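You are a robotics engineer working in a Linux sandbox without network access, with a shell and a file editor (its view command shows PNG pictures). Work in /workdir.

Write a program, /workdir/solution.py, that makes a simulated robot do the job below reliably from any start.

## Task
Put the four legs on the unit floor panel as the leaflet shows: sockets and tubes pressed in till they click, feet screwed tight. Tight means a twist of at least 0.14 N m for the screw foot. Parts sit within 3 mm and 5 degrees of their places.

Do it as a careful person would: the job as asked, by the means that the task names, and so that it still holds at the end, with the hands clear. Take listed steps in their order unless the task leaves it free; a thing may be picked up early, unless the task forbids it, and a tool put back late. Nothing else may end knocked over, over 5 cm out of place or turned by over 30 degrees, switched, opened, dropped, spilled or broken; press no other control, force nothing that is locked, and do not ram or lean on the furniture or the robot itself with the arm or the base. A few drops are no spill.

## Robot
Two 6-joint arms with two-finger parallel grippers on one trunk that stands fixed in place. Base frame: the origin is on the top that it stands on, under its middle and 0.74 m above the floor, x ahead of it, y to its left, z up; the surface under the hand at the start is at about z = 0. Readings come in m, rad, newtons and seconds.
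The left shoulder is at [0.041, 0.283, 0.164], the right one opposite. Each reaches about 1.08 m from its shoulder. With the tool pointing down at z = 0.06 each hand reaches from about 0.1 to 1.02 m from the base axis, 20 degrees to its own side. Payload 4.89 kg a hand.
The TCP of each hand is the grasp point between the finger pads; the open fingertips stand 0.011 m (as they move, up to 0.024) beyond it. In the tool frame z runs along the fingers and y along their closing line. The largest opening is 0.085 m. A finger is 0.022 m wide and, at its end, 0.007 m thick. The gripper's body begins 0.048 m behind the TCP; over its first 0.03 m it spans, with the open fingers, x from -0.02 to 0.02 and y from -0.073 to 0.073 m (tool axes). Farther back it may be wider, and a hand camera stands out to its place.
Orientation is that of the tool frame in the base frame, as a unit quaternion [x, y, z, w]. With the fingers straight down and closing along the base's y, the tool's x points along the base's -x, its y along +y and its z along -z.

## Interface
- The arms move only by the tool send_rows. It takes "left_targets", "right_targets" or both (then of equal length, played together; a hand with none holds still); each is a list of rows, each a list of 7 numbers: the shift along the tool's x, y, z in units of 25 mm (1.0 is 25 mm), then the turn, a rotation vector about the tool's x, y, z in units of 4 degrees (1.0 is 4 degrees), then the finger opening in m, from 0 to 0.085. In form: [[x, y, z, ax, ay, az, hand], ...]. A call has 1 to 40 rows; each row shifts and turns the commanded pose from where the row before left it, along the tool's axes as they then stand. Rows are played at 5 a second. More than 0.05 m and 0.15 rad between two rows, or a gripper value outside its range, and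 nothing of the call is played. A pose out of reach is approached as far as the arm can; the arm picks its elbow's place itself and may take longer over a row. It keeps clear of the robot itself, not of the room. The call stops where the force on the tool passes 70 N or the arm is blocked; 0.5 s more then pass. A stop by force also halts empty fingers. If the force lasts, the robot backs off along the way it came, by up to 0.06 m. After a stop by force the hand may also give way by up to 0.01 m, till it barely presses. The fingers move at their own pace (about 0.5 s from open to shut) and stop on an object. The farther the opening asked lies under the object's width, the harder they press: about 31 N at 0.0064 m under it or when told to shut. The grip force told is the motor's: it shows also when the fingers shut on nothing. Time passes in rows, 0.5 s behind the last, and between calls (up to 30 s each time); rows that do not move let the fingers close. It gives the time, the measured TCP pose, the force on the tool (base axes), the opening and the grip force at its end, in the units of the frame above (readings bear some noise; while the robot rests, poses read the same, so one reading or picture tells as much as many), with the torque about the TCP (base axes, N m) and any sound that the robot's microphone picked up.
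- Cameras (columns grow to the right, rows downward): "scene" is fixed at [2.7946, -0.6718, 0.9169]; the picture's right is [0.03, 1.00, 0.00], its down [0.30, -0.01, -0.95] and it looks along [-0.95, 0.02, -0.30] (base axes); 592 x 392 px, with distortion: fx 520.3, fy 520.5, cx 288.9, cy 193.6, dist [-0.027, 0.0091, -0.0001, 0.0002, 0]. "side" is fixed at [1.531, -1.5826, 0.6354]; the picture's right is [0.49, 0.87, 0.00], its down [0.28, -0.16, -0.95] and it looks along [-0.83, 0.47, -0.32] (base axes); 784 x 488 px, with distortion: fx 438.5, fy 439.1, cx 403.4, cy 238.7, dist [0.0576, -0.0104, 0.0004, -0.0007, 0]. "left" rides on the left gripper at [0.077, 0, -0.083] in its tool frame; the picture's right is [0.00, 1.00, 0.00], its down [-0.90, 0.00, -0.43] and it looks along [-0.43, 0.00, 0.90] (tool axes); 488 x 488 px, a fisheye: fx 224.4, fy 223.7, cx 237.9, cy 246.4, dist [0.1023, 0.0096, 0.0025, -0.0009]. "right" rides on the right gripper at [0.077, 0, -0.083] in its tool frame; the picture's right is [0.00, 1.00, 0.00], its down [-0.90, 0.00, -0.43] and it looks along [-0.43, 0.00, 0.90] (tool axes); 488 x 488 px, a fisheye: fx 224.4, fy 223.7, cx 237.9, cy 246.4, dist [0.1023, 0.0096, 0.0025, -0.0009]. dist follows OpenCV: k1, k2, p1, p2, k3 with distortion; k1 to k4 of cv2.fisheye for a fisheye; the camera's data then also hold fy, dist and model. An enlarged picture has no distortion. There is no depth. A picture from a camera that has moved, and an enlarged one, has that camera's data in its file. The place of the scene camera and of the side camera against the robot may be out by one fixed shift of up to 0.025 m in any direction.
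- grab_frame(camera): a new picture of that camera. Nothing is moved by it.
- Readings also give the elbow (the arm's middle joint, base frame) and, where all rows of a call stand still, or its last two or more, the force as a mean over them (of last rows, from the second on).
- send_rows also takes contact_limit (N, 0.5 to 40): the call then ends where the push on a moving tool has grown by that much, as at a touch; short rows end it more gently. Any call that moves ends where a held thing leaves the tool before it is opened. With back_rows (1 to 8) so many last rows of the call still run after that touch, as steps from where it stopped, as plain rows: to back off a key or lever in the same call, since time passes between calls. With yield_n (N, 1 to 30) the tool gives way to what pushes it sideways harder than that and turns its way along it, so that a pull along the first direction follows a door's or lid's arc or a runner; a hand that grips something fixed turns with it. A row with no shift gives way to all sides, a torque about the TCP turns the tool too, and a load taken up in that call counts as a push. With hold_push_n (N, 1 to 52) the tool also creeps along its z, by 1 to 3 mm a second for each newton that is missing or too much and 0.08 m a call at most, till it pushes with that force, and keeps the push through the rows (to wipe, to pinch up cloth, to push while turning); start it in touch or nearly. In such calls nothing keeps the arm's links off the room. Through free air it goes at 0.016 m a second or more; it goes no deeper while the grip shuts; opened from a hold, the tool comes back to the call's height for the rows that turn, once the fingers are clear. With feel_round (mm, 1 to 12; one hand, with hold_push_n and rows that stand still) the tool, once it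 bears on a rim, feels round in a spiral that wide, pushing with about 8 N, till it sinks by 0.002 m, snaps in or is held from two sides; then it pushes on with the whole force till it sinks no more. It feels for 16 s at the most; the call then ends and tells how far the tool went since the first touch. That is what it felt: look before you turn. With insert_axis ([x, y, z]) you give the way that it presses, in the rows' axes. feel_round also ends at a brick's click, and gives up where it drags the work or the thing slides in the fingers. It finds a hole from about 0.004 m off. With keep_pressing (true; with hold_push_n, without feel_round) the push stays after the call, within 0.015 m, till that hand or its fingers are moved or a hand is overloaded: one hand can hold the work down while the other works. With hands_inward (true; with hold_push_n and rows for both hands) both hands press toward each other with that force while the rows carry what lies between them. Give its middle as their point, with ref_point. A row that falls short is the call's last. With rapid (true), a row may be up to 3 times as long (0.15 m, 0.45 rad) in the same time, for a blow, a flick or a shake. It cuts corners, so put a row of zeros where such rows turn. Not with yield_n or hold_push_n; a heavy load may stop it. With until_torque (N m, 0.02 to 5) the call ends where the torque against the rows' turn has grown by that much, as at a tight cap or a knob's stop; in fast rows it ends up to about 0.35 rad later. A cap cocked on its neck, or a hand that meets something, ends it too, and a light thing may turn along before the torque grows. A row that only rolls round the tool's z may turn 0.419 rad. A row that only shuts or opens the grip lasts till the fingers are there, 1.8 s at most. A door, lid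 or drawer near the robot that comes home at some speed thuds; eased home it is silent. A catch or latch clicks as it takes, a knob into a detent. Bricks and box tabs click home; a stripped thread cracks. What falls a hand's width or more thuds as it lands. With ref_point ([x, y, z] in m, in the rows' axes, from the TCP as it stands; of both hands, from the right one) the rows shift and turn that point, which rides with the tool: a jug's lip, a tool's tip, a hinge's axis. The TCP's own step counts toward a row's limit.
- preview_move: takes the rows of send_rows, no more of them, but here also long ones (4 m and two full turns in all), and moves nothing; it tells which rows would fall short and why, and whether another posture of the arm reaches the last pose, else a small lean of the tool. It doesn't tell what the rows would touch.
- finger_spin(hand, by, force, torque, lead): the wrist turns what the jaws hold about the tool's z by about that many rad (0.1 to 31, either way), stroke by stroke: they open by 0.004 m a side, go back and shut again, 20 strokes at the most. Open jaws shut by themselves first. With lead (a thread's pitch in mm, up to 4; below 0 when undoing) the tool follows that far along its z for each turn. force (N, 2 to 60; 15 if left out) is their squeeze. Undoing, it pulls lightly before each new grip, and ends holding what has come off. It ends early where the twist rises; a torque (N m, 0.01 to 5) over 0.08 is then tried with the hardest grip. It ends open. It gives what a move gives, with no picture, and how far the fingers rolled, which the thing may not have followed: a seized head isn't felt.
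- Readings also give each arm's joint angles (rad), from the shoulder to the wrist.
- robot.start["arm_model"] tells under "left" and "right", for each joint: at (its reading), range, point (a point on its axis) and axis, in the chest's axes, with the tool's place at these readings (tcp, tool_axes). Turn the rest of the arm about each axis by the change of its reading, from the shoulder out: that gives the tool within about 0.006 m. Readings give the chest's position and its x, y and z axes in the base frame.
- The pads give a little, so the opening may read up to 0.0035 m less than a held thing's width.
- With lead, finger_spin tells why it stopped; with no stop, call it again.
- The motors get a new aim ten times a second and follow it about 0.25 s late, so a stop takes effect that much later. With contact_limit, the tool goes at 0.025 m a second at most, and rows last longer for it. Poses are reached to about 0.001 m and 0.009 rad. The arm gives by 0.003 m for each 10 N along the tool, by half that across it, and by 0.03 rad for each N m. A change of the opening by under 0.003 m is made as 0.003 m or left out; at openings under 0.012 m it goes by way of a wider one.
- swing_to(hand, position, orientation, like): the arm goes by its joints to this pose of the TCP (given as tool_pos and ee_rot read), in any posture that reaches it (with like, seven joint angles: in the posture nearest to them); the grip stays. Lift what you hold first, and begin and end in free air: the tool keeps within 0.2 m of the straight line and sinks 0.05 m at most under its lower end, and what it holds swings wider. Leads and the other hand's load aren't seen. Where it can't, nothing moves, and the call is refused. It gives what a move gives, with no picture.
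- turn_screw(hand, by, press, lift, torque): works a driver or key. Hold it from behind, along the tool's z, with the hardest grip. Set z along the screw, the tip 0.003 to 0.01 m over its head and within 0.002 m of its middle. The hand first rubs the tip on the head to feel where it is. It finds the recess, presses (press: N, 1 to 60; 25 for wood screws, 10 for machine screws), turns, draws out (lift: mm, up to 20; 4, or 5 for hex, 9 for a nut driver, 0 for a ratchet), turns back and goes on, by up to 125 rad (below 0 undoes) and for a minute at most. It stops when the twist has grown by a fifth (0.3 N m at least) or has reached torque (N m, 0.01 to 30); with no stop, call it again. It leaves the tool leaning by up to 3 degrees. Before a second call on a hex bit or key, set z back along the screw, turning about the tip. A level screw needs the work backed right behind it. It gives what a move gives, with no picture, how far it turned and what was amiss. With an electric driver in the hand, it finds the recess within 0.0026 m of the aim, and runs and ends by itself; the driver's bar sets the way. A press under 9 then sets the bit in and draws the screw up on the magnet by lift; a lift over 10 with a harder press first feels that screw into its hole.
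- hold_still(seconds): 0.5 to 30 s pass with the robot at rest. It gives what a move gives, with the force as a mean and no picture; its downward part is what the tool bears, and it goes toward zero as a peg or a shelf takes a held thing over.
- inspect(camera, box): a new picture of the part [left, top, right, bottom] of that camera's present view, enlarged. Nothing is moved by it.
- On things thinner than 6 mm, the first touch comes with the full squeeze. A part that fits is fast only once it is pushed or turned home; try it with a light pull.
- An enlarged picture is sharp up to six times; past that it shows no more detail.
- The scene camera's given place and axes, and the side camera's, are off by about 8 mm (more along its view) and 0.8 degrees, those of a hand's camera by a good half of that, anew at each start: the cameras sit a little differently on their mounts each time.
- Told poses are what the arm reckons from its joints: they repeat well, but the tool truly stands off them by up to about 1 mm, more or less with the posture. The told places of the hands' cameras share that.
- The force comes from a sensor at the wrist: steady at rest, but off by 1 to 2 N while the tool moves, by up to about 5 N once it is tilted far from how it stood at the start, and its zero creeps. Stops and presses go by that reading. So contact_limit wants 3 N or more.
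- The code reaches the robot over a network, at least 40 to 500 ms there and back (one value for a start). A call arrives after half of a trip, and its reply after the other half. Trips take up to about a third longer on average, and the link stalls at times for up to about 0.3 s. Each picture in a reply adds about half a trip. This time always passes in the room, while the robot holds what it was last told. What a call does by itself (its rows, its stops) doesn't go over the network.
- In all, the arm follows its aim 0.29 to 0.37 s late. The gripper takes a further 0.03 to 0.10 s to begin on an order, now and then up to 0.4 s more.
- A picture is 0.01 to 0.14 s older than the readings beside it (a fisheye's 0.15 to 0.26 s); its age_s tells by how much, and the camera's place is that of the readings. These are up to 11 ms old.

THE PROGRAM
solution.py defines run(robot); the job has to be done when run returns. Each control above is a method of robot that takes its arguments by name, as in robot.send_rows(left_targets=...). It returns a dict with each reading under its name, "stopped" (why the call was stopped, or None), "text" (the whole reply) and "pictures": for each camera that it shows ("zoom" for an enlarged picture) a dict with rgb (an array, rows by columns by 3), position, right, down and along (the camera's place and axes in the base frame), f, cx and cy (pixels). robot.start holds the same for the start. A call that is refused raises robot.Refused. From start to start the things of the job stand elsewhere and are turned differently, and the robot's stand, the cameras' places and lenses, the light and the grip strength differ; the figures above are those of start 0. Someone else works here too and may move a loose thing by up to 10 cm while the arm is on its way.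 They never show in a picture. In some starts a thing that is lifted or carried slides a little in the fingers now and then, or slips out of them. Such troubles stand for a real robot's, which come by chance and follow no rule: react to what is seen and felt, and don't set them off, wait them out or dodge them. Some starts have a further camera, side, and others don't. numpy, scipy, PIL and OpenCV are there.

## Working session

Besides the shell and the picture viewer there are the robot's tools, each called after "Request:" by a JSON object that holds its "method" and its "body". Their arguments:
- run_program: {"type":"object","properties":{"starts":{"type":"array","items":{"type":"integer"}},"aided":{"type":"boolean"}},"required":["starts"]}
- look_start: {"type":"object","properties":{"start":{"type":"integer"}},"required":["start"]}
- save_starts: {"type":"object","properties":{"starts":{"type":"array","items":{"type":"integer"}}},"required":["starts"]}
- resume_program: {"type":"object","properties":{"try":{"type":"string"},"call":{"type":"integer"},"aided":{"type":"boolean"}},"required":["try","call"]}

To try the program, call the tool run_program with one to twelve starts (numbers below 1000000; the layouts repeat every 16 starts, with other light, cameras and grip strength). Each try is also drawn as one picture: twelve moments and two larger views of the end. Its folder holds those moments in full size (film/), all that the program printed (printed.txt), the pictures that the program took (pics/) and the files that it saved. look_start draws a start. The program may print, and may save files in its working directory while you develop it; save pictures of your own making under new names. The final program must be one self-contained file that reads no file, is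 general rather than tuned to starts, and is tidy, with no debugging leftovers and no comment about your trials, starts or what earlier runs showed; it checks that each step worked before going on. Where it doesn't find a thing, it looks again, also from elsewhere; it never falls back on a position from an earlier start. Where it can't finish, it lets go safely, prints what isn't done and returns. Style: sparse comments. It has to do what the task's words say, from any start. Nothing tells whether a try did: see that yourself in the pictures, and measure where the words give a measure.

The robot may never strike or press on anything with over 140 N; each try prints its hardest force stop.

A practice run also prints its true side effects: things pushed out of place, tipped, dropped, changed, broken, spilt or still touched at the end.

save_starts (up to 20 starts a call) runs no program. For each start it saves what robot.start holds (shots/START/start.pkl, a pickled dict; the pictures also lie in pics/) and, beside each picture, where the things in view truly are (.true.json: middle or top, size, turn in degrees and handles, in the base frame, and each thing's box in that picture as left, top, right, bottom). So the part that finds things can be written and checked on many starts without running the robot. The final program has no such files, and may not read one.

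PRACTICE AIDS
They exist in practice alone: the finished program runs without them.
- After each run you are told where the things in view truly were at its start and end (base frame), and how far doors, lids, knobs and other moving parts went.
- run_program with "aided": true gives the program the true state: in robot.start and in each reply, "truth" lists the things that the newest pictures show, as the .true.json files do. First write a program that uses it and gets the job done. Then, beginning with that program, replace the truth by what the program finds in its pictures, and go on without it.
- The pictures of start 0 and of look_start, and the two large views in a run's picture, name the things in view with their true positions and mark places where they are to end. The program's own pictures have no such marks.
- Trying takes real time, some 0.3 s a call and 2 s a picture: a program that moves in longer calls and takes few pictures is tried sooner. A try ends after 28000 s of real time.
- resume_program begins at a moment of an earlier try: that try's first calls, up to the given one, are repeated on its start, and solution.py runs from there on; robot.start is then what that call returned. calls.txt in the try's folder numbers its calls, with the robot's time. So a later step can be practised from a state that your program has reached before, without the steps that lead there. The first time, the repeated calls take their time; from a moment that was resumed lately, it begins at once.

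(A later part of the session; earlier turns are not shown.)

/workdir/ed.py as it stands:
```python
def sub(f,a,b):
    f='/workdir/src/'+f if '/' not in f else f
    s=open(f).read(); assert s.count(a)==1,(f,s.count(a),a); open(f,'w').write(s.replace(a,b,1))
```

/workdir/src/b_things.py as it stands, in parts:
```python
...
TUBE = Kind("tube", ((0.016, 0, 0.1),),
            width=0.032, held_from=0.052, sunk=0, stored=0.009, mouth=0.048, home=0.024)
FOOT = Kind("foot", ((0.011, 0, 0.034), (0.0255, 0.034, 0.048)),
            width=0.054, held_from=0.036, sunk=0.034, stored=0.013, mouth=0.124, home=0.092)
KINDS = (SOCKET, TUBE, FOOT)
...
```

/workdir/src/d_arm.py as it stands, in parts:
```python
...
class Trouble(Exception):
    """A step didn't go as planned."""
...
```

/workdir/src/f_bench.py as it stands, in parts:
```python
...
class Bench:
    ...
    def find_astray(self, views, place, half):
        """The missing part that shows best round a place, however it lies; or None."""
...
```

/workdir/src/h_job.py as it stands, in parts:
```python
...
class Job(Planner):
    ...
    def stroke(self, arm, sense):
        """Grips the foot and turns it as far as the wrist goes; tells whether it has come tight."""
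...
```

```bash
cd /workdir && cat src/h_job.py; cat dbg.py h3.py
```

```text
# ---------------------------------------------------------------- the job

TIGHT = 0.2      # N m; the task asks for 0.14
PATIENCE = 6     # setbacks in a row


class Job(Planner):
    def __init__(self, robot):
        super().__init__(robot)
        self.explored = False
        self.in_doubt = False  # whether to look round before going on
        self.plan = None      # how the part in hand was taken
        self.tight = set()
        self.displaced = {}   # where the stands belong that have been slid aside

    def use(self, arm):
        self.park(self.other(arm))
        self.working = arm

    def go(self, arm, goal):
        if not self.travel(arm, goal):
            raise Trouble(f"no free way for the {arm.hand} arm")

    def reach(self, arm, goal, what):
        arm.move(goal, stride=0.005, contact_limit=6)
        if arm.stopped:
            raise Trouble(f"the fingers met something on their way to the {what}")

    def let_go(self, arm):
        arm.held = None
        arm.fingers(min(arm.width + ROOM, WIDE_OPEN))
        arm.move(backed(arm.tool, STAND_OFF))

    def pick(self, plan):
        arm, part, kind = plan.arm, plan.part, plan.part.kind
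        self.use(arm)
        arm.opening = kind.width + ROOM
        for _ in range(3):
            self.go(arm, backed(plan.tool, LOOK_FROM))
            seen, share = self.refit(part, [self.look(arm)], (10, 7, 5, 3, 2))
            if not share > 0.55:
                self.loose.remove(part)
                raise Trouble(f"the {kind.name} isn't where it was")
            moved, part.origin = np.linalg.norm(seen.origin - part.origin), seen.origin
            if moved < 0.005:
                break
        self.failed_grips.append(plan.tool)
        arm.move(backed(plan.tool, LOOK_FROM - 0.02))
        self.reach(arm, plan.tool, kind.name)
        arm.fingers(0)
        self.loose.remove(part)
        if arm.width < kind.width - 0.005 or (arm.width > kind.width + 0.005 and plan.lean not in TURNING_LEANS):
            raise Trouble(f"the fingers didn't close on the {kind.name}")
        self.failed_grips.pop()
        self.plan, arm.held = plan, arm.tool.seeing(replace(part, sunk=0))
        arm.held.origin[1] = 0
        arm.move(arm.tool.nudged(lift(part)), stride=0.012)

    def lay(self, plan):
        """Sets the part in hand down where the plan would take it from."""
        self.go(plan.arm, plan.tool.nudged(lift(plan.part)))
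        plan.arm.move(plan.tool.nudged(-0.008 * UP), stride=0.003, contact_limit=4)
        self.let_go(plan.arm)
        self.in_doubt = True

    def hover(self, arm, place):
        """Goes to place(), which rides with the panel, and looks whether the panel is still there."""
        for _ in range(3):
            goal = place()
            self.go(arm, goal)
            view = self.look(arm)
            if not self.find_panel([view]):
                break
            if np.linalg.norm(place().origin - goal.origin) < 0.008:
                return view
        raise Trouble("the panel isn't where it was")

    def check_hold(self, arm, view, thoroughly):
        """Corrects how the part sits in the fingers, where it has slid."""
        part, (x, y, z) = arm.tool.carrying(arm.held), arm.tool.axes.T
        freedom = [np.r_[0.01 * part.axes[:, 2], 0, 0, 0]]
        if thoroughly:
            freedom = [np.r_[0.01 * x, 0, 0, 0], np.r_[0.01 * z, 0, 0, 0], np.r_[0, 0, 0, 0.1 * y]]
        seen, share = fitted(part, [view], np.transpose(freedom), (14, 10, 6, 4, 3), self.parts(), slack=2)
        if share > SEEN and np.linalg.norm(seen.origin - part.origin) > 0.08 * part.length * (not thoroughly):
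            arm.held = arm.tool.seeing(seen)

    def insert(self, arm):
        kind = arm.held.kind
        for hole in sorted(self.open_holes(kind), key=lambda n: n != self.plan.hole):
            costs, spins = self.putting(arm, kind, hole, arm.held.seeing(TCP))
            if costs.min() < np.inf:
                break
        else:
            self.lay(self.plan)
            raise Trouble(f"no hole is within reach of the {arm.hand} hand")
        spin = SPINS[np.argmin(costs + 0.05 * np.abs(spins - arm.joints[5]))]

        def at(height):
            return spun(upright(kind, self.hole(hole), height), spin).carrying(arm.held.seeing(TCP))

        def entered():
            height = arm.tool.placed(arm.held.origin)[2]
            return kind.home + 0.002 < height < kind.mouth - 0.012 if kind is FOOT else height < kind.mouth - 0.005

        for attempt in range(3):
            self.check_hold(arm, self.hover(arm, lambda: at(kind.mouth + STAND_OFF)), thoroughly=attempt > 0)
            clicks, weight, down = arm.clicks, arm.pull, (-UP @ arm.tool.axes).tolist()
            arm.move(at(kind.mouth + 0.03))
            arm.move(at(kind.mouth + 0.012), stride=0.01)
            arm.move(at(kind.home - 0.003), stride=0.002, contact_limit=5)
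            for search in {}, {"feel_round": 4}:
                if not entered():
                    arm.wait(6, hold_push_n=8, insert_axis=down, **search)
            for push in (24, 32) * (kind is not FOOT):
                if entered() and arm.clicks == clicks:
                    arm.wait(8, hold_push_n=push, insert_axis=down)
            if arm.clicks > clicks or entered() and (kind is FOOT or self.resists_a_pull(arm, weight)):
                self.legs[hole].append(kind)
                return self.let_go(arm)
            arm.move(at(kind.mouth + 0.03), stride=0.01)
        self.lay(self.plan)
        raise Trouble(f"the {kind.name} doesn't go in")

    def resists_a_pull(self, arm, weight):
        for _ in range(12):
            arm.move(arm.tool.nudged(0.002 * UP))
            if arm.pull - weight > 5:
                return True
        return False

    def screw(self, hole):
        """Turns a foot down stroke by stroke, till its twist says that it is tight."""
        choices = [(arm, *self.putting(arm, FOOT, hole, grip(FOOT, 0))) for arm in self.arms]
        arm, costs, spins = max(choices, key=lambda c: 0.2 * (c[0] is self.working) - np.minimum(c[1], 5).mean())
        if np.isfinite(costs).mean() < 0.7:
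            raise Trouble("no hand can turn the foot")
        self.use(arm)
        sense = MIRROR[arm.hand][1]
        spin = SPINS[np.argmin(np.where(np.isfinite(costs), spins * sense, 9))]

        def at(height):
            return spun(upright(FOOT, self.hole(hole), height), spin).carrying(grip(FOOT, 0))

        arm.opening = FOOT.width + ROOM
        self.hover(arm, lambda: at(FOOT.home + STAND_OFF))
        arm.move(at(FOOT.home + 0.04))
        self.reach(arm, at(FOOT.home + 0.004), "foot")
        for _ in range(8):
            if self.stroke(arm, sense):
                break
            arm.fingers(FOOT.width + 0.012)
            arm.roll(-2.8 - arm.joints[5] * sense, 0.35)
        else:
            raise Trouble("the foot doesn't come tight")
        self.let_go(arm)
        if abs(self.feel_height(arm) - upright(FOOT, UP, FOOT.home).length - FOOT.home) > 0.004:
            raise Trouble("the foot is stiff, but not down")
        self.tight.add(hole)

    def stroke(self, arm, sense):
        """Grips the foot and turns it as far as the wrist goes; tells whether it has come tight."""
        zero = arm.steady_twist()
        arm.fingers(0)
        if abs(arm.width - FOOT.width) > 0.005:
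            raise Trouble("the fingers didn't close on the foot")
        arm.roll(min(2.2 - arm.joints[5] * sense, 5.2), 0.135, hold_push_n=4, until_torque=0.08)
        stiff = bool(arm.stopped)
        for step in range(24):
            twist = arm.steady_twist() - zero
            if twist > TIGHT:
                return True
            if (twist < 0.05 and not (stiff and step < 8)) or arm.joints[5] * sense > 2.88:
                break
            arm.roll(0.04, 0.04)
        return False

    def feel_height(self, arm):
        """Touches what is under the hand with the shut fingertips, and gives its height."""
        above = arm.tool
        arm.fingers(0.02)
        arm.move(above.nudged(-STAND_OFF * UP), stride=0.003, contact_limit=4)
        height = arm.tool.origin[2] - fingertip(arm.width)
        arm.move(above)
        return height

    def slide(self, n, goal):
        """Slides a stand to the goal by a corner of its sheet."""
        for arm in self.working, self.other(self.working):
            self.park(arm, clear_of=np.vstack([stand.balls() for stand in self.stands[n].way_to(goal)]))
        choice = self.sliding(self.stands[n], goal)
        if not choice:
            raise Trouble("no hand can slide the leaflet")
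        arm, held_by = choice
        self.use(arm)
        arm.opening = 2 * ROOM
        self.go(arm, backed(self.stands[n].carrying(held_by), STAND_OFF))
        self.follow_stands([self.look(arm)])
        self.go(arm, backed(self.stands[n].carrying(held_by), STAND_OFF))
        self.reach(arm, self.stands[n].carrying(held_by), "leaflet")
        arm.fingers(0)
        arm.move(goal.carrying(held_by), stride=0.005, contact_limit=15)
        moved = arm.tool.carrying(held_by.seeing(TCP))
        self.stands[n] = level(Stand, moved.yaw).nudged(moved.origin * FLAT)
        arm.fingers(2 * ROOM)
        arm.move(backed(arm.tool, STAND_OFF))
        self.follow_stands(self.look_round(arm, self.panel.origin, 0.32))
        if np.linalg.norm(self.stands[n].origin - goal.origin) > 0.025:
            raise Trouble("the leaflet didn't slide to its place")

    def fit(self, kind):
        """Fits one more part, or does what that needs first."""
        if self.working.held:
            return self.insert(self.working)
        plans = self.plans(kind)
        blocked = [plan.part for plan in plans if not plan.arm]
        for part in blocked:
            take, lay = self.turning(part) if part.fallen else (None, None)
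            if take:
                self.pick(take)
                return self.lay(lay)
        room = blocked and self.making_room()
        if room:
            self.displaced.setdefault(room[0], self.stands[room[0]])
            return self.slide(*room)
        if len(blocked) == len(plans):
            raise Trouble(f"no {kind.name} is within reach")
        self.pick(min((plan for plan in plans if plan.arm), key=lambda plan: (not plan.part.fallen, plan.cost)))
        self.insert(self.working)

    def put_stands_back(self):
        for n, home in list(self.displaced.items()):
            if np.linalg.norm(self.stands[n].origin - home.origin) > 0.02:
                self.slide(n, home)
            del self.displaced[n]

    def back_off(self, arm):
        if not arm.held:
            arm.fingers(min(arm.width + ROOM, WIDE_OPEN))
        if arm.tool.origin[2] < 0.22 or arm.leaning:
            pose = raised(arm.hand, arm.tool.pose, arm.tool.origin[2] + 0.05)
            arm.follow(line(arm.hand, arm.tool.pose, pose, 0.005), contact_limit=10)

    def step(self):
        slack = [n for n, leg in enumerate(self.legs) if FOOT in leg and n not in self.tight]
        if not self.explored:
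            self.explore()
            self.explored, self.in_doubt = True, any(map(self.missing, KINDS))
        elif self.in_doubt:
            self.back_off(self.working)
            self.survey(self.working.tool.origin * FLAT)
            self.in_doubt = False
        elif slack:
            self.screw(slack[0])
        elif len(self.tight) < 4:
            self.fit(KINDS[min(map(len, self.legs))])
        else:
            self.put_stands_back()

    def progress(self):
        return sum(map(len, self.legs)) + len(self.tight)

    def undone(self):
        counts = [(f"legs without their {kind.name}", len(self.open_holes(kind))) for kind in KINDS]
        counts += [("feet not tight", 4 - len(self.tight)), ("leaflets not put back", len(self.displaced))]
        return [f"{what}: {count}" for what, count in counts if count]

    def work(self):
        setbacks = 0
        for _ in range(150):
            before = self.progress()
            try:
                self.step()
            except Trouble as trouble:
                print(trouble)
                setbacks += 1
                self.in_doubt = self.explored
            except Lost as loss:
                print(loss)
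                return
            if self.progress() > before:
                setbacks = 0
            if setbacks > PATIENCE or not self.undone():
                return

    def leave(self):
        """Lets go of everything and takes the hands out of the way."""
        chores = [lambda: self.back_off(self.working), self.put_stands_back, *(partial(self.park, arm) for arm in self.arms)]
        if self.working.held:
            chores.insert(0, partial(self.lay, self.plan))
        for chore in chores:
            try:
                chore()
            except Trouble as trouble:
                print(trouble)


def run(robot):
    job = Job(robot)
    job.work()
    job.leave()
    print("not done: " + "; ".join(job.undone()) if job.undone() else "done")


# ======== development wrapper (not part of the final program)
import time,traceback,builtins,base64
np.set_printoptions(suppress=True,precision=4,linewidth=200)
class _R:
    _is_robot=1
    def __init__(s,r): s.r=r;s.start=r.start;s.Refused=r.Refused;s.n=0;s.t=0;s.truth=None;s.last=r.start;s.pics=0
    def __getattr__(s,name):
        def call(**k):
            o=getattr(s.r,name)(**k);s.n+=1;s.t=o.get('time_s',s.t)
            if name in('grab_frame','inspect'): s.truth=o.get('truth');s.pics+=1
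            if 'left_tool_pos' in o: s.last=o
            opts={a:b for a,b in k.items() if 'targets' not in a and a!='insert_axis'}
            if name=='send_rows' and ((opts and opts!={'contact_limit':6}) or o['stopped'] or 'heard' in o['text']):
                h='left' if 'left_targets' in k else 'right'
                hd=[l.replace('tool went since the first touch','')[4:] if 'since' in l else l for l in o['text'].splitlines() if 'heard' in l or 'since the first' in l]
                st=(o['stopped'] or '');st=st[st.find(':')+2:][:36] if st else ''
                _log(f"   {h[0]} {' '.join(f'{a[:4]}={b}' for a,b in opts.items())} p={np.array(o[h+'_tool_pos'])} F={np.round(o[h+'_force'],1)} Tz={o[h+'_ft_torque'][2]} w={o[h+'_gripper_width']} {st} {hd or ''}")
            return o
        return call
_rob=None;_job=None
def _log(*a): builtins.print(f'[{_rob.n} {_rob.t:.0f}s]',*a)
def print(*a): _log('>>',*a)
def _wrap(cls,name,fmt):
    f=getattr(cls,name)
    def g(self,*a,**k):
        r=f(self,*a,**k)
        try: m=fmt(self,r,*a,**k)
        except Exception as e: m='fmt '+repr(e)
        if m: _log(name,m)
        return r
    setattr(cls,name,g)
def _pre(cls,name,fmt):
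    f=getattr(cls,name)
    def g(self,*a,**k):
        m=fmt(self,*a,**k)
        if m: _log(name,m)
        return f(self,*a,**k)
    setattr(cls,name,g)
def _saved(job,r,arm):
    names=[f.name for f in traceback.extract_stack() if f.name not in('g','_saved')]
    open(f'look_{_rob.n:04d}.pkl','wb').write(_dumps(dict(job=job,hand=arm.hand,caller=names[-1],stack=names,truth=_rob.truth,n=_rob.n,pic=_rob.pics)))
def _step(job):
    open(f'step_{_rob.n:04d}.pkl','wb').write(_dumps(dict(job=job,n=_rob.n)))
def _yaw(t): return round(float(np.degrees(t.yaw)),1)
def _true(part):
    c=[t for t in _rob.truth or [] if part.kind.name in t['name']]
    if not c: return ''
    t=min(c,key=lambda t:np.linalg.norm(np.array(t['centre'])-part.middle))
    return f"err {np.round((part.middle-t['centre'])*1000,1)} tilt {t['tilt']}"
_wrap(Bench,'look',_saved)
_pre(Job,'step',_step)
_wrap(Bench,'calibrate',lambda s,r,arm,v:f'{arm.hand} {np.round(arm.mount*1000,1)} views {len(r)}')
_wrap(Bench,'find_stands',lambda s,r,*a,**k:[(x.origin[:2],_yaw(x)) for x in s.stands])
_wrap(Bench,'find_stored',lambda s,r,*a,**k:f'missing {[s.missing(k) for k in KINDS]}')
_wrap(Bench,'find_astray',lambda s,p,v,pl,h:any(map(s.missing,KINDS)) and f'{len(v)} {np.round(pl[:2],2)} {[s.missing(k) for k in KINDS]} '+str(p and (p.kind.name,np.round(p.middle,3),np.round(p.axes[:,2],2),int(support(p,v,s.neighbours(p))),_true(p))))
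_pre(Job,'pick',lambda s,p:f'{p.part.kind.name} {p.part.middle} {p.arm.hand} spin {np.degrees(p.spin):.0f} lean {np.degrees(p.lean):.0f} hole {p.hole} cost {p.cost:.2f}')
_pre(Job,'lay',lambda s,p:f'{p.part.middle} {np.round(p.part.axes[:,2],2)}')
_pre(Job,'slide',lambda s,n,g:f'{n} {g.origin}')
_pre(Job,'screw',lambda s,h:f'hole {h}')
_wrap(Job,'feel_height',lambda s,r,a:f'{r:.4f}')
_wrap(Job,'stroke',lambda s,r,a,se:r and f'tight Tz={a.twist}')
_pre(Bench,'survey',lambda s,p,**k:f'{p}')
_ch=Job.check_hold
def _check(s,arm,view,thoroughly):
    h=arm.held;_ch(s,arm,view,thoroughly)
    _log('hold',_true(arm.tool.carrying(arm.held)),'' if h is arm.held else f'corrected by {np.round((arm.held.origin-h.origin)*1000,1)} {np.round(arm.held.axes[:,2]-h.axes[:,2],3)}')
Job.check_hold=_check
_STATE=None
def _hook(job): pass
def run(robot):
    global _rob
    _rob=_R(robot)
    try:
        if _STATE:
            s=_loads(base64.b64decode(_STATE),_rob);job=s['job'];_rob.n=s['n'];job.swings={}
            for a in job.arms: a.wait()
        else: job=Job(_rob)
        _hook(job)
        job.work();job.leave();print(job.undone() or 'done')
    except Exception: builtins.print(traceback.format_exc())
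    _log('end')
# test hook: drop parts on purpose, in mid-move
_P_DROP={'socket':0.5,'tube':0.0,'foot':0.7};_drop={'at':None};_rng=None
_pk=Job.pick
def _pick(s,p):
    global _rng
    if _rng is None: _rng=np.random.default_rng(int(abs(s.arms[0].mount[0])*1e7))
    _drop['at']=None
    if not p.part.fallen and _rng.random()<_P_DROP[p.part.kind.name]: _drop['at']=_rng.uniform(0.02,0.4)
    _pk(s,p)
Job.pick=_pick
_fo=Arm.follow
def _follow(s,path,**o):
    if s.held and _drop['at'] is not None and not o and not np.isnan(path).any():
        d=np.r_[0,np.cumsum(np.linalg.norm(np.diff(skeleton(s.hand,path)[1],axis=0),axis=1))]
        if d[-1]>_drop['at']:
            k=min(int(np.searchsorted(d,_drop['at'])),36);_drop['at']=None
            _,tcp,axes=skeleton(s.hand,path[1:k+4])
            shift,turn=steps(np.vstack([s.tool.origin,tcp]),np.concatenate([[s.tool.axes],axes]))
            op=[0 if n<k-1 else min(s.width+0.02,.085) for n in range(len(shift))]
            _log('>> DROP',s.held.kind.name,tool_at(s.hand,path[k]).carrying(s.held).middle)
            s.call(s.robot.send_rows,**{s.hand+'_targets':np.c_[shift/0.025,np.degrees(turn)/4,op].tolist()})
            name,s.held=s.held.kind.name,None
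            raise Trouble(f'the {name} has left')
        _drop['at']-=d[-1]
    _fo(s,path,**o)
Arm.follow=_follow
Job.screw=lambda s,h:s.tight.add(h)
```

```bash
cd /workdir && cat tv17.py tp7.py rp.py | head -120; PYTHONPATH=. timeout 500 python3 tv17.py runs/025* runs/024* 2>&1 | tail -20
```

```text
from rp import *
import sys
for run in sys.argv[1:]:
    run=run.replace('runs/','')
    try: J=state(sorted(glob.glob(f'runs/{run}/step_*'))[1])
    except Exception as e: builtins.print(run,'skip');continue
    n=J['n'];J=J['job'];V=[];T={}
    for _,a,v,s in each(run,['look_round','first_look'],0,n):
        v.mount=J.arms[s['hand']=='right'].mount;V.append(v)
        T.update({tuple(t['centre']):t for t in s['truth'] if any(k.name in t['name'] for k in KINDS)})
    J.loose=[]
    hull = Hull(V, View.darkness, J.stands)
    guesses = [guess for kind in KINDS for guess in hull.search([upright(kind, np.zeros(3), kind.stored)], 0.025, 24)]
    fits=[J.refit(g,V) for g in guesses if J.is_free(g)]
    good={};bad=[]
    for p,sh in fits:
        su=support(p,V,J.stands);c=min(T,key=lambda c:np.linalg.norm(p.middle-c))
        if np.linalg.norm(p.middle-c)<.006 and p.kind.name in T[c]['name']: good[c]=max(good.get(c,(-999,0)),(int(su),round(float(sh),2)))
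        elif su>-50: bad.append((int(su),round(float(sh),2),p.kind.name[0],round(float(np.linalg.norm(p.middle-c)),2)))
    builtins.print(run,len(good),sorted(good.values())[:3],'| bad',sorted(bad)[::-1][:3],flush=True)
from rp import *
import time,warnings
warnings.simplefilter('ignore')
J=state('runs/026_start143/step_0603.pkl')['job']
part=J.loose[0];arm=J.arms[0]
others = np.vstack([MAST, *(thing.balls() for thing in J.stands + J.parts() if thing is not part)])
for spot in part.middle * FLAT + part.bottom * UP, J.panel.placed(Panel.top):
  for way in resting(part.kind, [90], [0]):
    laid=way.nudged(spot)
    builtins.print(laid.axes[:,2].round(1),round(gaps([laid.balls()], others)[0],3),[round(float(J.taking(arm,laid,np.radians(l),instead_of=part)[0].min()),2) for l in (135,45,-45)])
# replay saved looks offline
import pickle,glob,re,os,numpy as np,builtins
from lib import *
from lib import _loads
np.set_printoptions(suppress=True,precision=3,linewidth=200)
from tl import load
from ds import draw,save
class R:
    pic=None
    def grab_frame(self,camera): return {'pictures':{camera:self.pic}}
def states(run): return sorted(glob.glob(f'/workdir/runs/{run}/look_*.pkl'))
def state(f):
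    s=_loads(open(f,'rb').read(),R());s['job'].swings={};return s
def restore(f,s=None):
    s=s or state(f);J=s['job'];arm=J.arms[s['hand']=='right'];d=os.path.dirname(f)
    pf=sorted([p for p in glob.glob(d+'/pics/*.png') if '/000_' not in p],key=lambda p:int(os.path.basename(p).split('_')[0]))
    s['file']=pf[s['pic']-1];J.robot.pic=load(s['file'])
    w=Arm.wait;Arm.wait=lambda *a,**k:None
    v=J.look(arm);Arm.wait=w
    return J,arm,v,s
def each(run,caller,lo=0,hi=9999):
    for f in states(run):
        if lo<=int(f[-8:-4])<=hi:
            s=state(f)
            if s['caller'] in caller: yield restore(f,s)
def true(s,name,near):
    c=[t for t in s['truth'] or [] if name in t['name']]
    return min(c,key=lambda t:np.linalg.norm(np.array(t['centre'])-near)) if c else None
Traceback (most recent call last):
  File "/workdir/tv17.py", line 1, in <module>
    from rp import *
  File "/workdir/rp.py", line 3, in <module>
    from lib import *
  File "/workdir/lib.py", line 10, in <module>
    import cv2
ModuleNotFoundError: No module named 'cv2'
```

Request:
{"method": "run_program", "body": {"starts": [144,150], "aided": true}}

```text
start 144: the program ran to its end; ended at 412 s after 188 calls; force stops 0; side effects: none; picture: runs/029_start144/film.png
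truly, at the start (base frame, m): unit floor panel middle [0.522, -0.13, 0.009], turned 129.0 degrees; leg socket middle [0.732, -0.463, 0.032], turned 126.0 degrees; leg tube middle [0.886, -0.353, 0.059], turned 126.0 degrees; screw foot middle [0.293, -0.011, 0.037], turned 135.0 degrees; leg socket middle [0.673, -0.382, 0.032], turned 126.0 degrees; leg tube middle [0.428, 0.124, 0.059], turned 135.0 degrees; screw foot middle [0.223, 0.06, 0.037], turned 135.0 degrees; leg socket middle [0.806, -0.41, 0.032], turned 126.0 degrees; leg tube middle [0.828, -0.271, 0.059], turned 126.0 degrees; screw foot middle [0.359, 0.054, 0.037], turned 135.0 degrees; leg socket middle [0.748, -0.328, 0.032], turned 126.0 degrees; leg tube middle [0.357, 0.194, 0.059], turned 135.0 degrees; screw foot middle [0.288, 0.125, 0.037], turned 135.0 degrees; unit floor leaflet middle [0.298, -0.334, 0.133], turned 142.0 degrees; unit floor parts board middle [0.329, 0.095, 0.023], turned 135.0 degrees
truly, at the end (base frame, m): unit floor panel middle [0.522, -0.13, 0.009], turned 130.0 degrees; leg socket middle [0.505, -0.261, 0.027], turned 142.0 degrees; leg tube middle [0.886, -0.353, 0.059], turned 126.0 degrees; screw foot middle [0.293, -0.011, 0.037], turned 135.0 degrees; leg socket middle [0.39, -0.122, 0.027], turned 156.0 degrees; leg tube middle [0.428, 0.124, 0.059], turned 135.0 degrees; screw foot middle [0.223, 0.06, 0.037], turned 135.0 degrees; leg socket middle [0.651, -0.14, 0.027], turned 157.0 degrees; leg tube middle [0.828, -0.271, 0.059], turned 126.0 degrees; screw foot middle [0.359, 0.054, 0.037], turned 135.0 degrees; leg socket middle [0.536, -0.001, 0.028], turned 135.0 degrees; leg tube middle [0.357, 0.194, 0.059], turned 135.0 degrees; screw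 foot middle [0.288, 0.125, 0.037], turned 135.0 degrees; unit floor parts board middle [0.329, 0.095, 0.023], turned 135.0 degrees; unit floor leaflet middle [0.43, -0.459, 0.133], turned 142.0 degrees; unit floor parts board middle [0.784, -0.364, 0.013], turned 126.0 degrees
truly, parts that move: brown spares box tuck flap turns from 90 (shut) to 0 (open) degrees: -0 at the start, -0 to -0 on the way, -0 at the end
  0.0473] F=[-7.3 -2.2 23.3] Tz=-0.06 w=0.0403  ['heard: snap']
[121 278s] pick socket [ 0.7332 -0.4639  0.032 ] right spin 345 lean -0 hole 3 cost 0.27
[132 297s] hold err [0.4 0.1 0.1] tilt 0 
[135 303s]    r cont=5 p=[ 0.5061 -0.2601  0.05  ] F=[0.6 0.  0.2] Tz=0.01 w=0.0403 the force on the tool changed by as  
[136 305s]    r hold=24 p=[ 0.5057 -0.2603  0.0486] F=[-5.6 -0.2 21.7] Tz=-0.05 w=0.0403  ['heard: snap']
[138 309s] pick socket [ 0.6744 -0.3826  0.032 ] right spin 0 lean -0 hole 2 cost 0.30
[148 326s] hold err [ 0.3  0.5 -0.4] tilt 0 
[151 332s]    r cont=5 p=[ 0.3901 -0.1221  0.0494] F=[ 1.1 -0.2  0.7] Tz=0.01 w=0.042 the force on the tool changed by as  
[152 335s]    r hold=24 p=[ 0.3907 -0.1215  0.0454] F=[-1.3 -3.3 21.1] Tz=0.03 w=0.042  ['heard: snap']
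[154 338s] pick socket [ 0.7494 -0.3286  0.032 ] right spin 0 lean -0 hole 1 cost 0.31
[162 356s]    r  p=[ 0.536  -0.002   0.1308] F=[ 0.6 -0.6  0.1] Tz=-0.01 w=0.0 the held thing left the tool; the co 
[162 356s] >> the socket has left the right hand
[164 360s]    r cont=10 p=[ 0.536  -0.0024  0.1805] F=[ 0.3 -0.2 -0.5] Tz=-0.01 w=0.0221  
[164 360s] survey [ 0.536  -0.0024  0.    ]
[176 381s] find_astray 4 [ 0.54 -0.  ] [1, 0, 0] ('socket', array([ 0.536, -0.001,  0.028]), array([0., 0., 1.]), 312, 'err [ 0.1  0.1 -0.3] tilt 0')
[188 412s] find_astray 8 [ 0.54 -0.  ] [1, 0, 0] ('socket', array([ 0.536, -0.001,  0.028]), array([0., 0., 1.]), 591, 'err [ 0.1  0.3 -0. ] tilt 0')
Traceback (most recent call last):
  File "solution.py", line 1622, in run
    job.work();job.leave();print(job.undone() or 'done')
    ~~~~~~~~^^
  File "solution.py", line 1498, in work
    self.step()
    ~~~~~~~~~^^
  File "solution.py", line 1580, in g
    return f(self,*a,**k)
  File "solution.py", line 1476, in step
    self.survey(self.working.tool.origin * FLAT)
    ~~~~~~~~~~~^^^^^^^^^^^^^^^^^^^^^^^^^^^^^^^^^
  File "solution.py", line 1580, in g
    return f(self,*a,**k)
  File "solution.py", line 1009, in survey
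    while part := self.find_astray(views, place, 0.27):
                  ~~~~~~~~~~~~~~~~^^^^^^^^^^^^^^^^^^^^
  File "solution.py", line 1569, in g
    r=f(self,*a,**k)
  File "solution.py", line 980, in find_astray
    roughly = best_first([max(hull.overlaid(shapes, blob.origin, 0.04), key=lambda find: find[1]) for blob in blobs], 0.2)
                          ~~~^^^^^^^^^^^^^^^^^^^^^^^^^^^^^^^^^^^^^^^^^^^^^^^^^^^^^^^^^^^^^^^^^^^^
ValueError: max() iterable argument is empty

[188 412s] end

start 150: the program ran to its end; ended at 1100 s after 508 calls; force stops 0; side effects: none; picture: runs/029_start150/film.png
truly, at the start (base frame, m): unit floor panel middle [0.518, -0.094, 0.009], turned 136.0 degrees; leg socket middle [0.738, -0.381, 0.032], turned 132.0 degrees; leg tube middle [0.879, -0.253, 0.059], turned 132.0 degrees; screw foot middle [0.316, 0.05, 0.037], turned 139.0 degrees; leg socket middle [0.671, -0.307, 0.032], turned 132.0 degrees; leg tube middle [0.442, 0.193, 0.059], turned 139.0 degrees; screw foot middle [0.241, 0.116, 0.037], turned 139.0 degrees; leg socket middle [0.806, -0.319, 0.032], turned 132.0 degrees; leg tube middle [0.812, -0.179, 0.059], turned 132.0 degrees; screw foot middle [0.377, 0.119, 0.037], turned 139.0 degrees; leg socket middle [0.739, -0.245, 0.032], turned 132.0 degrees; leg tube middle [0.366, 0.259, 0.059], turned 139.0 degrees; screw foot middle [0.302, 0.185, 0.037], turned 139.0 degrees; unit floor leaflet middle [0.295, -0.324, 0.133], turned 124.0 degrees; unit floor parts board middle [0.779, -0.277, 0.013], turned 132.0 degrees; unit floor parts board middle [0.345, 0.158, 0.023], turned 139.0 degrees
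truly, at the end (base frame, m): unit floor panel middle [0.517, -0.091, 0.009], turned 135.0 degrees; leg socket middle [0.514, -0.223, 0.027], turned 42.0 degrees; leg tube middle [0.647, -0.087, 0.074], turned 166.0 degrees; screw foot middle [0.514, -0.223, 0.116], turned 146.0 degrees; leg socket middle [0.386, -0.097, 0.027], turned 133.0 degrees; leg tube middle [0.519, 0.039, 0.074], turned 123.0 degrees; screw foot middle [0.386, -0.097, 0.116], turned 134.0 degrees; leg socket middle [0.647, -0.087, 0.027], turned 148.0 degrees; leg tube middle [0.514, -0.223, 0.074], turned 117.0 degrees; screw foot middle [0.647, -0.087, 0.116], turned 140.0 degrees; leg socket middle [0.519, 0.039, 0.027], turned 153.0 degrees; leg tube middle [0.386, -0.097, 0.074], turned 95.0 degrees; screw foot middle [0.519, 0.039, 0.116], turned 133.0 degrees
truly, parts that move: brown spares box left lid wing turns from 90 (shut) to 0 (open) degrees: 0 at the start, 0 to 0 on the way, 0 at the end
 hold=4 unti=0.08 p=[ 0.3846 -0.0968  0.1492] F=[-2.2  0.5  2.3] Tz=0.06 w=0.0538  
[325 707s]    l hold=4 unti=0.08 p=[ 0.3866 -0.098   0.1458] F=[ 3.5 -0.3  2.4] Tz=0.06 w=0.0528  
[333 729s]    l hold=4 unti=0.08 p=[ 0.3848 -0.0974  0.1413] F=[-2.4  0.7  3.5] Tz=0.06 w=0.0538  
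[341 750s]    l hold=4 unti=0.08 p=[ 0.3852 -0.0969  0.1385] F=[0.5 0.  1. ] Tz=-0.06 w=0.0538 the torque grew by the amount asked; 
[361 772s] stroke tight Tz=0.23
[365 781s]    l cont=4 p=[ 0.3853 -0.0974  0.1645] F=[0.1 0.2 0.6] Tz=0.03 w=0.0198 the force on the tool changed by as  
[366 782s] feel_height 0.1419
[366 782s] pick foot [0.3766 0.1196 0.037 ] left spin 0 lean -0 hole 0 cost 0.25
[377 805s] hold err [ 0.4  0.7 -0.3] tilt 0 
[380 813s]    l cont=5 p=[ 0.6466 -0.0887  0.1586] F=[0.5 0.4 1.8] Tz=0.04 w=0.0531 the force on the tool changed by as  
[382 816s] screw hole 0
[391 844s]    l hold=4 unti=0.08 p=[ 0.6471 -0.0884  0.1479] F=[1.  0.6 3.4] Tz=0.06 w=0.0538  
[399 868s]    l hold=4 unti=0.08 p=[ 0.6473 -0.0887  0.144 ] F=[0.2 0.5 4.8] Tz=0.05 w=0.0538  
[407 892s]    l hold=4 unti=0.08 p=[ 0.6471 -0.0886  0.1397] F=[1.1 0.3 3.5] Tz=0.05 w=0.0531  
[415 910s]    l hold=4 unti=0.08 p=[ 0.647  -0.0885  0.1368] F=[ 1.4 -0.4  2. ] Tz=-0.11 w=0.0531 the torque grew by the amount asked; 
[429 926s] stroke tight Tz=0.22
[433 935s]    l cont=4 p=[ 0.6474 -0.0882  0.1648] F=[0.9 0.2 1. ] Tz=0.02 w=0.0205 the force on the tool changed by as  
[434 936s] feel_height 0.1422
[434 936s] pick foot [0.3159 0.0502 0.037 ] left spin 315 lean -0 hole 3 cost 0.24
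[445 958s] hold err [-0.3  0.5  0.1] tilt 0 
[448 966s]    l cont=5 p=[ 0.5131 -0.223   0.1596] F=[ 0.8 -0.2  1.5] Tz=0.0 w=0.0541 the force on the tool changed by as  
[450 969s] screw hole 3
[459 994s]    l hold=4 unti=0.08 p=[ 0.5147 -0.2229  0.1481] F=[-0.4  0.5  4.9] Tz=0.04 w=0.0538  
[467 1018s]    l hold=4 unti=0.08 p=[ 0.5148 -0.2227  0.1439] F=[ 0.2 -0.4  5.1] Tz=0.03 w=0.0538  
[475 1041s]    l hold=4 unti=0.08 p=[ 0.5144 -0.2228  0.1394] F=[0.2 0.7 3.5] Tz=0.06 w=0.0531  
[483 1059s]    l hold=4 unti=0.08 p=[ 0.5141 -0.2227  0.1366] F=[-0.2  0.8  0.3] Tz=-0.11 w=0.0531 the torque grew by the amount asked; 
[500 1078s] stroke tight Tz=0.23
[504 1087s]    l cont=4 p=[ 0.5142 -0.2228  0.1646] F=[0.8 0.6 1.8] Tz=0.02 w=0.0198 the force on the tool changed by as  
[505 1089s] feel_height 0.1420
[507 1093s]    l cont=10 p=[ 0.5137 -0.2225  0.2555] F=[0.3 0.5 0. ] Tz=-0.01 w=0.0419  
[508 1100s] >> done
[508 1100s] end
```

```bash
cd /workdir && cat > e9.py <<'EOF'
from ed import sub
sub('f_bench.py','''            while part := self.find_astray(views, place, 0.27):''','''            while any(map(self.missing, KINDS)) and (part := self.find_astray(views, place, 0.27)):''')
sub('h_job.py','''        for _ in range(8):
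            if self.stroke(arm, sense):
                break
''','''        for _ in range(8):
            if self.stroke(arm, hole, sense):
                break
''')
sub('h_job.py','''    def stroke(self, arm, sense):''','''    def stroke(self, arm, hole, sense):''')
sub('h_job.py','''        if abs(arm.width - FOOT.width) > 0.005:
            raise Trouble("the fingers didn't close on the foot")
''','''        if arm.width < TUBE.width + 0.005:
            self.legs[hole].remove(FOOT)
        if abs(arm.width - FOOT.width) > 0.005:
            raise Trouble("the fingers didn't close on the foot")
''')
EOF
python3 e9.py; sed -i 's/lambda s,r,a,se:r and/lambda s,r,a,h,se:r and/' dbg.py; ls runs/029_start144/step_* | tail -3; ./mk.sh dbg runs/029_start144/step_0162.pkl; timeout 500 python3 tv17.py runs/025* runs/024* runs/029* 2>&1 | tail -20
```

```text
runs/029_start144/step_0138.pkl
runs/029_start144/step_0154.pkl
runs/029_start144/step_0162.pkl
1529
025_start112 12 [(319, 0.8), (507, 0.86), (536, 0.91)] | bad [(9, 0.75, 's', 0.41), (2, 0.48, 't', 0.41)]
025_start122 12 [(355, 0.82), (513, 0.93), (603, 0.99)] | bad []
025_start127 12 [(453, 0.85), (519, 0.92), (677, 0.85)] | bad []
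024_start26 12 [(177, 0.74), (539, 0.92), (568, 0.79)] | bad []
024_start31 12 [(312, 0.88), (486, 0.79), (616, 0.96)] | bad []
024_start33 12 [(401, 0.8), (656, 0.99), (695, 1.0)] | bad []
024_start59 12 [(291, 0.82), (365, 0.94), (385, 0.94)] | bad []
029_start144 12 [(235, 0.77), (623, 0.96), (638, 1.0)] | bad [(-34, 0.37, 't', 0.41), (-44, 0.33, 'f', 0.42)]
029_start150 12 [(395, 0.8), (605, 0.89), (710, 0.99)] | bad []
```

Request:
{"method": "resume_program", "body": {"try": "runs/029_start144", "call": 162, "aided": true}}

```text
start 144: the program ran to its end; ended at 1209 s after 431 calls; force stops 0; side effects: none; picture: runs/030_start144/film.png
truly, at the start (base frame, m): unit floor panel middle [0.522, -0.13, 0.009], turned 129.0 degrees; leg socket middle [0.732, -0.463, 0.032], turned 126.0 degrees; leg tube middle [0.886, -0.353, 0.059], turned 126.0 degrees; screw foot middle [0.293, -0.011, 0.037], turned 135.0 degrees; leg socket middle [0.673, -0.382, 0.032], turned 126.0 degrees; leg tube middle [0.428, 0.124, 0.059], turned 135.0 degrees; screw foot middle [0.223, 0.06, 0.037], turned 135.0 degrees; leg socket middle [0.806, -0.41, 0.032], turned 126.0 degrees; leg tube middle [0.828, -0.271, 0.059], turned 126.0 degrees; screw foot middle [0.359, 0.054, 0.037], turned 135.0 degrees; leg socket middle [0.748, -0.328, 0.032], turned 126.0 degrees; leg tube middle [0.357, 0.194, 0.059], turned 135.0 degrees; screw foot middle [0.288, 0.125, 0.037], turned 135.0 degrees; unit floor leaflet middle [0.298, -0.334, 0.133], turned 142.0 degrees; unit floor parts board middle [0.329, 0.095, 0.023], turned 135.0 degrees
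truly, at the end (base frame, m): unit floor panel middle [0.519, -0.13, 0.009], turned 130.0 degrees; leg socket middle [0.503, -0.261, 0.027], turned 143.0 degrees; leg tube middle [0.503, -0.261, 0.074], turned 119.0 degrees; screw foot middle [0.503, -0.261, 0.116], turned 96.0 degrees; leg socket middle [0.388, -0.123, 0.027], turned 156.0 degrees; leg tube middle [0.533, -0.001, 0.074], turned 120.0 degrees; screw foot middle [0.388, -0.123, 0.116], turned 112.0 degrees; leg socket middle [0.649, -0.138, 0.027], turned 157.0 degrees; leg tube middle [0.649, -0.138, 0.074], turned 141.0 degrees; screw foot middle [0.649, -0.138, 0.116], turned 117.0 degrees; leg socket middle [0.533, -0.001, 0.027], turned 137.0 degrees; leg tube middle [0.388, -0.123, 0.074], turned 105.0 degrees; screw foot middle [0.533, -0.001, 0.116], turned 117.0 degrees
truly, parts that move: brown spares box tuck flap turns from 90 (shut) to 0 (open) degrees: -0 at the start, -0 to -0 on the way, -0 at the end; brown spares box left lid wing turns from 90 (shut) to 0 (open) degrees: 0 at the start, 0 to 0 on the way, 0 at the end
7] Tz=0.04 w=0.0535  
[378 792s]    r hold=4 unti=0.08 p=[ 0.5336 -0.0007  0.1443] F=[-2.1  0.5  3.9] Tz=0.01 w=0.0533  
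[386 816s]    r hold=4 unti=0.08 p=[ 0.5334 -0.0008  0.1401] F=[-4.1  1.   4.1] Tz=0.02 w=0.0533  
[403 842s]    r hold=4 unti=0.08 p=[ 0.533  -0.001   0.1371] F=[0.2 0.9 0.1] Tz=-0.14 w=0.0533 the torque grew by the amount asked; 
[417 855s] stroke tight Tz=0.22
[421 863s]    r cont=4 p=[ 0.5327 -0.001   0.1646] F=[0.8 0.1 0.9] Tz=-0.02 w=0.0199 the force on the tool changed by as  
[422 864s] feel_height 0.1420
[422 864s] pick foot [ 0.293  -0.0101  0.037 ] right spin 45 lean -0 hole 3 cost 0.22
[433 884s] hold err [-0.2 -0.2  0.5] tilt 0 
[436 890s]    r cont=5 p=[ 0.5044 -0.2605  0.1605] F=[0.7 0.1 0. ] Tz=0.02 w=0.054 the force on the tool changed by as  
[438 893s] screw hole 3
[447 920s]    r hold=4 unti=0.08 p=[ 0.504  -0.2607  0.1481] F=[0.1 0.2 3.2] Tz=0.02 w=0.0533  
[455 941s]    r hold=4 unti=0.08 p=[ 0.5039 -0.2606  0.1435] F=[0.1 0.3 2.4] Tz=0.03 w=0.0535  
[469 967s]    r hold=4 unti=0.08 p=[ 0.5038 -0.2606  0.1394] F=[-0.5  0.7  4.6] Tz=0.02 w=0.0535  
[477 986s]    r hold=4 unti=0.08 p=[ 0.5036 -0.2603  0.1359] F=[ 0.7  0.8 -0.2] Tz=-0.12 w=0.0535 the torque grew by the amount asked; 
[494 1002s] stroke tight Tz=0.22
[498 1010s]    r cont=4 p=[ 0.5043 -0.2604  0.1643] F=[ 0.9  0.4 -0.5] Tz=0.0 w=0.0199 the force on the tool changed by as  
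[499 1011s] feel_height 0.1417
[499 1011s] pick foot [0.358  0.0548 0.037 ] right spin 45 lean -0 hole 0 cost 0.24
[510 1032s] hold err [-0.5 -0.  -0.4] tilt 1 
[513 1039s]    r cont=5 p=[ 0.6492 -0.1381  0.1594] F=[ 0.5  0.4 -0.8] Tz=0.0 w=0.054 the force on the tool changed by as  
[515 1042s] screw hole 0
[524 1064s]    r hold=4 unti=0.08 p=[ 0.6488 -0.1386  0.1484] F=[ 2.7 -0.1  3.1] Tz=0.03 w=0.0533  
[532 1085s]    r hold=4 unti=0.08 p=[ 0.6488 -0.1389  0.1435] F=[2.8 0.4 4.2] Tz=0.03 w=0.0535  
[540 1105s]    r hold=4 unti=0.08 p=[ 0.6491 -0.1386  0.138 ] F=[4.1 0.5 2. ] Tz=0.05 w=0.0535  
[548 1125s]    r hold=4 unti=0.08 p=[ 0.6495 -0.1385  0.1339] F=[ 0.4  1.  -1.5] Tz=-0.1 w=0.0528 the torque grew by the amount asked; 
[562 1138s] stroke tight Tz=0.2
[566 1146s]    r cont=4 p=[ 0.6493 -0.139   0.1647] F=[ 0.9  0.4 -1.1] Tz=-0.01 w=0.0197 the force on the tool changed by as  
[567 1148s] feel_height 0.1421
[567 1148s] slide 0 [ 0.2992 -0.334   0.    ]
[575 1176s]    l cont=15 p=[ 0.109  -0.2523  0.2563] F=[7.6 0.5 7.2] Tz=-0.43 w=0.0029  
[593 1209s] >> done
[593 1209s] end
```

View /workdir/runs/030_start144/film.png

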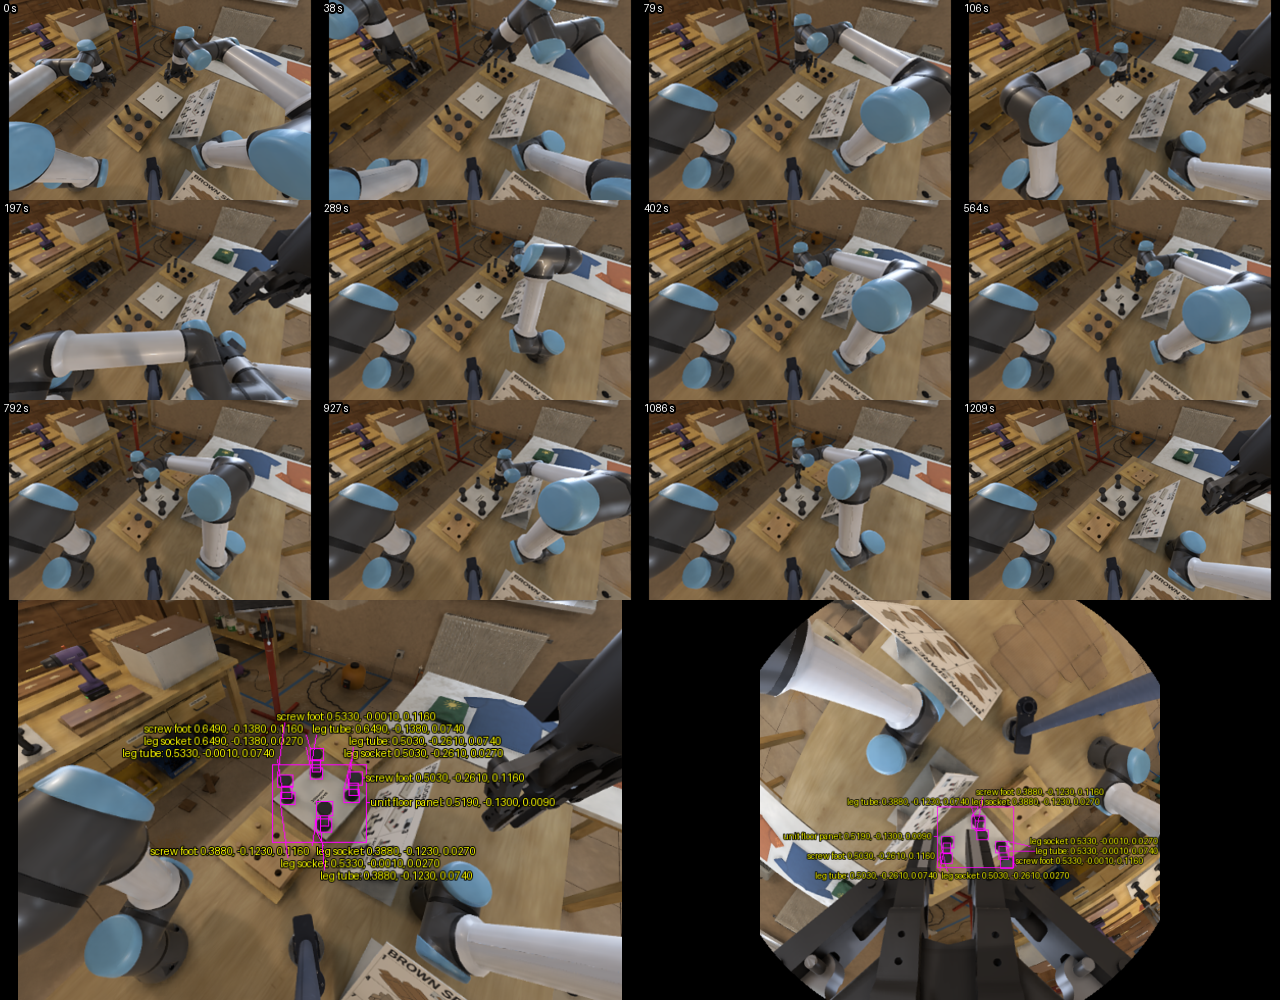

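```bash
cd /workdir && head -c 3000 runs/030_start144/printed.txt; cat sm.sh lg.sh
```

```text
[166 362s]    r cont=10 p=[ 0.5358 -0.0022  0.1803] F=[ 0.8 -0.1 -0.2] Tz=-0.02 w=0.0221  
[166 362s] survey [ 0.5358 -0.0022  0.    ]
[178 382s] find_astray 4 [ 0.54 -0.  ] [1, 0, 0] ('socket', array([ 0.536, -0.001,  0.028]), array([0., 0., 1.]), 312, 'err [ 0.1  0.2 -0.3] tilt 0')
[190 413s] find_astray 8 [ 0.54 -0.  ] [1, 0, 0] ('socket', array([ 0.536, -0.001,  0.028]), array([0., 0., 1.]), 597, 'err [ 0.1  0.4 -0.1] tilt 0')
[190 413s] pick socket [ 0.5361 -0.0006  0.0279] right spin 30 lean -0 hole 1 cost 0.10
[200 443s] hold err [ 0.3  0.8 -0.1] tilt 0 
[203 449s]    r cont=5 p=[ 0.5364 -0.0006  0.0493] F=[ 1.1 -0.1  0.7] Tz=0.01 w=0.0403 the force on the tool changed by as  
[204 451s]    r hold=24 p=[ 0.5369 -0.0006  0.0475] F=[-3.2 -4.2 23. ] Tz=-0.17 w=0.0403  ['heard: snap']
[206 455s] pick tube [0.4273 0.1243 0.059 ] right spin 45 lean -0 hole 1 cost 0.05
[216 470s] hold err [-0.1 -0.2  0. ] tilt 0 
[219 477s]    r cont=5 p=[ 0.5367 -0.0003  0.0988] F=[0.3 0.  0.5] Tz=-0.01 w=0.0319 the force on the tool changed by as  
[220 480s]    r hold=24 p=[0.5376 0.     0.0944] F=[-2.3 -3.1 20.8] Tz=0.02 w=0.0319  ['heard: snap']
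[222 483s] pick tube [ 0.8306 -0.2741  0.059 ] right spin 0 lean -0 hole 0 cost 0.10
[233 501s] hold err [-0.2 -0.2 12.1] tilt 0 corrected by [  0.    0.  -11.5] [-0. -0.  0.]
[236 507s]    r cont=5 p=[ 0.6516 -0.1387  0.0998] F=[ 1.6 -0.8  0.5] Tz=0.0 w=0.0319 the force on the tool changed by as  
[237 510s]    r hold=24 p=[ 0.6522 -0.1389  0.0952] F=[-1.1 -2.1 20. ] Tz=0.01 w=0.0319  ['heard: snap']
[239 513s] pick tube [0.3561 0.1957 0.059 ] right spin 60 lean -0 hole 2 cost 0.21
[250 532s] hold err [ 0.5 -0.3 -0.6] tilt 0 
[253 539s]    r cont=5 p=[ 0.3898 -0.1216  0.1002] F=[ 0.8 -0.1  0.4] Tz=0.02 w=0.0307 the force on the tool changed by as  
[254 542s]    r hold=24 p=[ 0.3903 -0.1215  0.0989] F=[-1.4 -3.9 23.6] Tz=0.04 w=0.0307  ['heard: snap']
[256 545s] pick tube [ 0.8852 -0.3505  0.059 ] right spin 0 lean -0 hole 3 cost 0.32
[267 565s] hold err [0.3 0.5 4.8] tilt 0 
[270 572s]    r cont=5 p=[ 0.5062 -0.26    0.1051] F=[0.9 0.  0.2] Tz=0.0 w=0.0317 the force on the tool changed by as  
[271 574s]    r hold=24 p=[ 0.5075 -0.2602  0.1008] F=[-2.5 -1.2 20.8] Tz=0.14 w=0.0317  ['heard: snap']
[273 578s] pick foot [0.2221 0.0605 0.037 ] right spin 60 lean -0 hole 2 cost 0.12
[283 595s] hold err [ 0.6  0.7 -0.5] tilt 0 
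[286 602s]    r cont=5 p=[ 0.3897 -0.1222  0.1602] F=[ 0.6 -0.3 -0.4] Tz=-0.01 w=0.0533 the force on the tool changed by as  
[288 604s] screw hole 2
[297 632s]    r hold=4 unti=0.08 p=[ 0.3895 -0.1221  0.1491] F=[ 0.2 -0.1  2.9] Tz=0.03 w=0.0535  
[305 652s]    r hold=4 unti=0.08 p=[ 0.3895 -0.1221  0.1447] F=[0.4 3.3 2.1] Tz=0.02 w=0.0535  
[313 672s]    r hold=4 unti=0.08 p=[ 0.3895 -0.1223  0.1407] F=[0.7 0.1 2.8] Tz=0.02 w=0.0535  
[321 690s]    r hold=4 unti=0.08 p=[ 0.389  -0.1222  0.1372] F=[0.7 0.3 0.6] Tz=-0.14 w=0.0528 the torque grew by the amount asked; 
[341 709s] stroke tight Tz=0.2#!/bin/bash
for d in "$@"; do f=$d/printed.txt; echo "== $d: snaps $(grep -c snap $f) feel $(grep -c 'feel=' $f) push8 $(grep -c 'hold=8 p' $f) tight $(grep 'feel_height' $f | awk '{printf $4" "}') $(tail -n1 $f)"; grep -E '>>|corrected|Traceback|Error|lay |survey|heard.*(thud|crack)' $f | cut -c1-220; done
#!/bin/bash
grep -v -E '^\[[0-9]* [0-9]*s\]    |follow_stands|calibrate|find_stands' $1/printed.txt | sed -E 's/array//g; s/ +/ /g; s/ [0-9]+s\]/]/' | awk '{k=$0; sub(/^\[[0-9]*\]/,"",k); if(k!=p) print; p=k}' | cut -c1-210 | sed -n "${2:-1},${3:-30}p"
```

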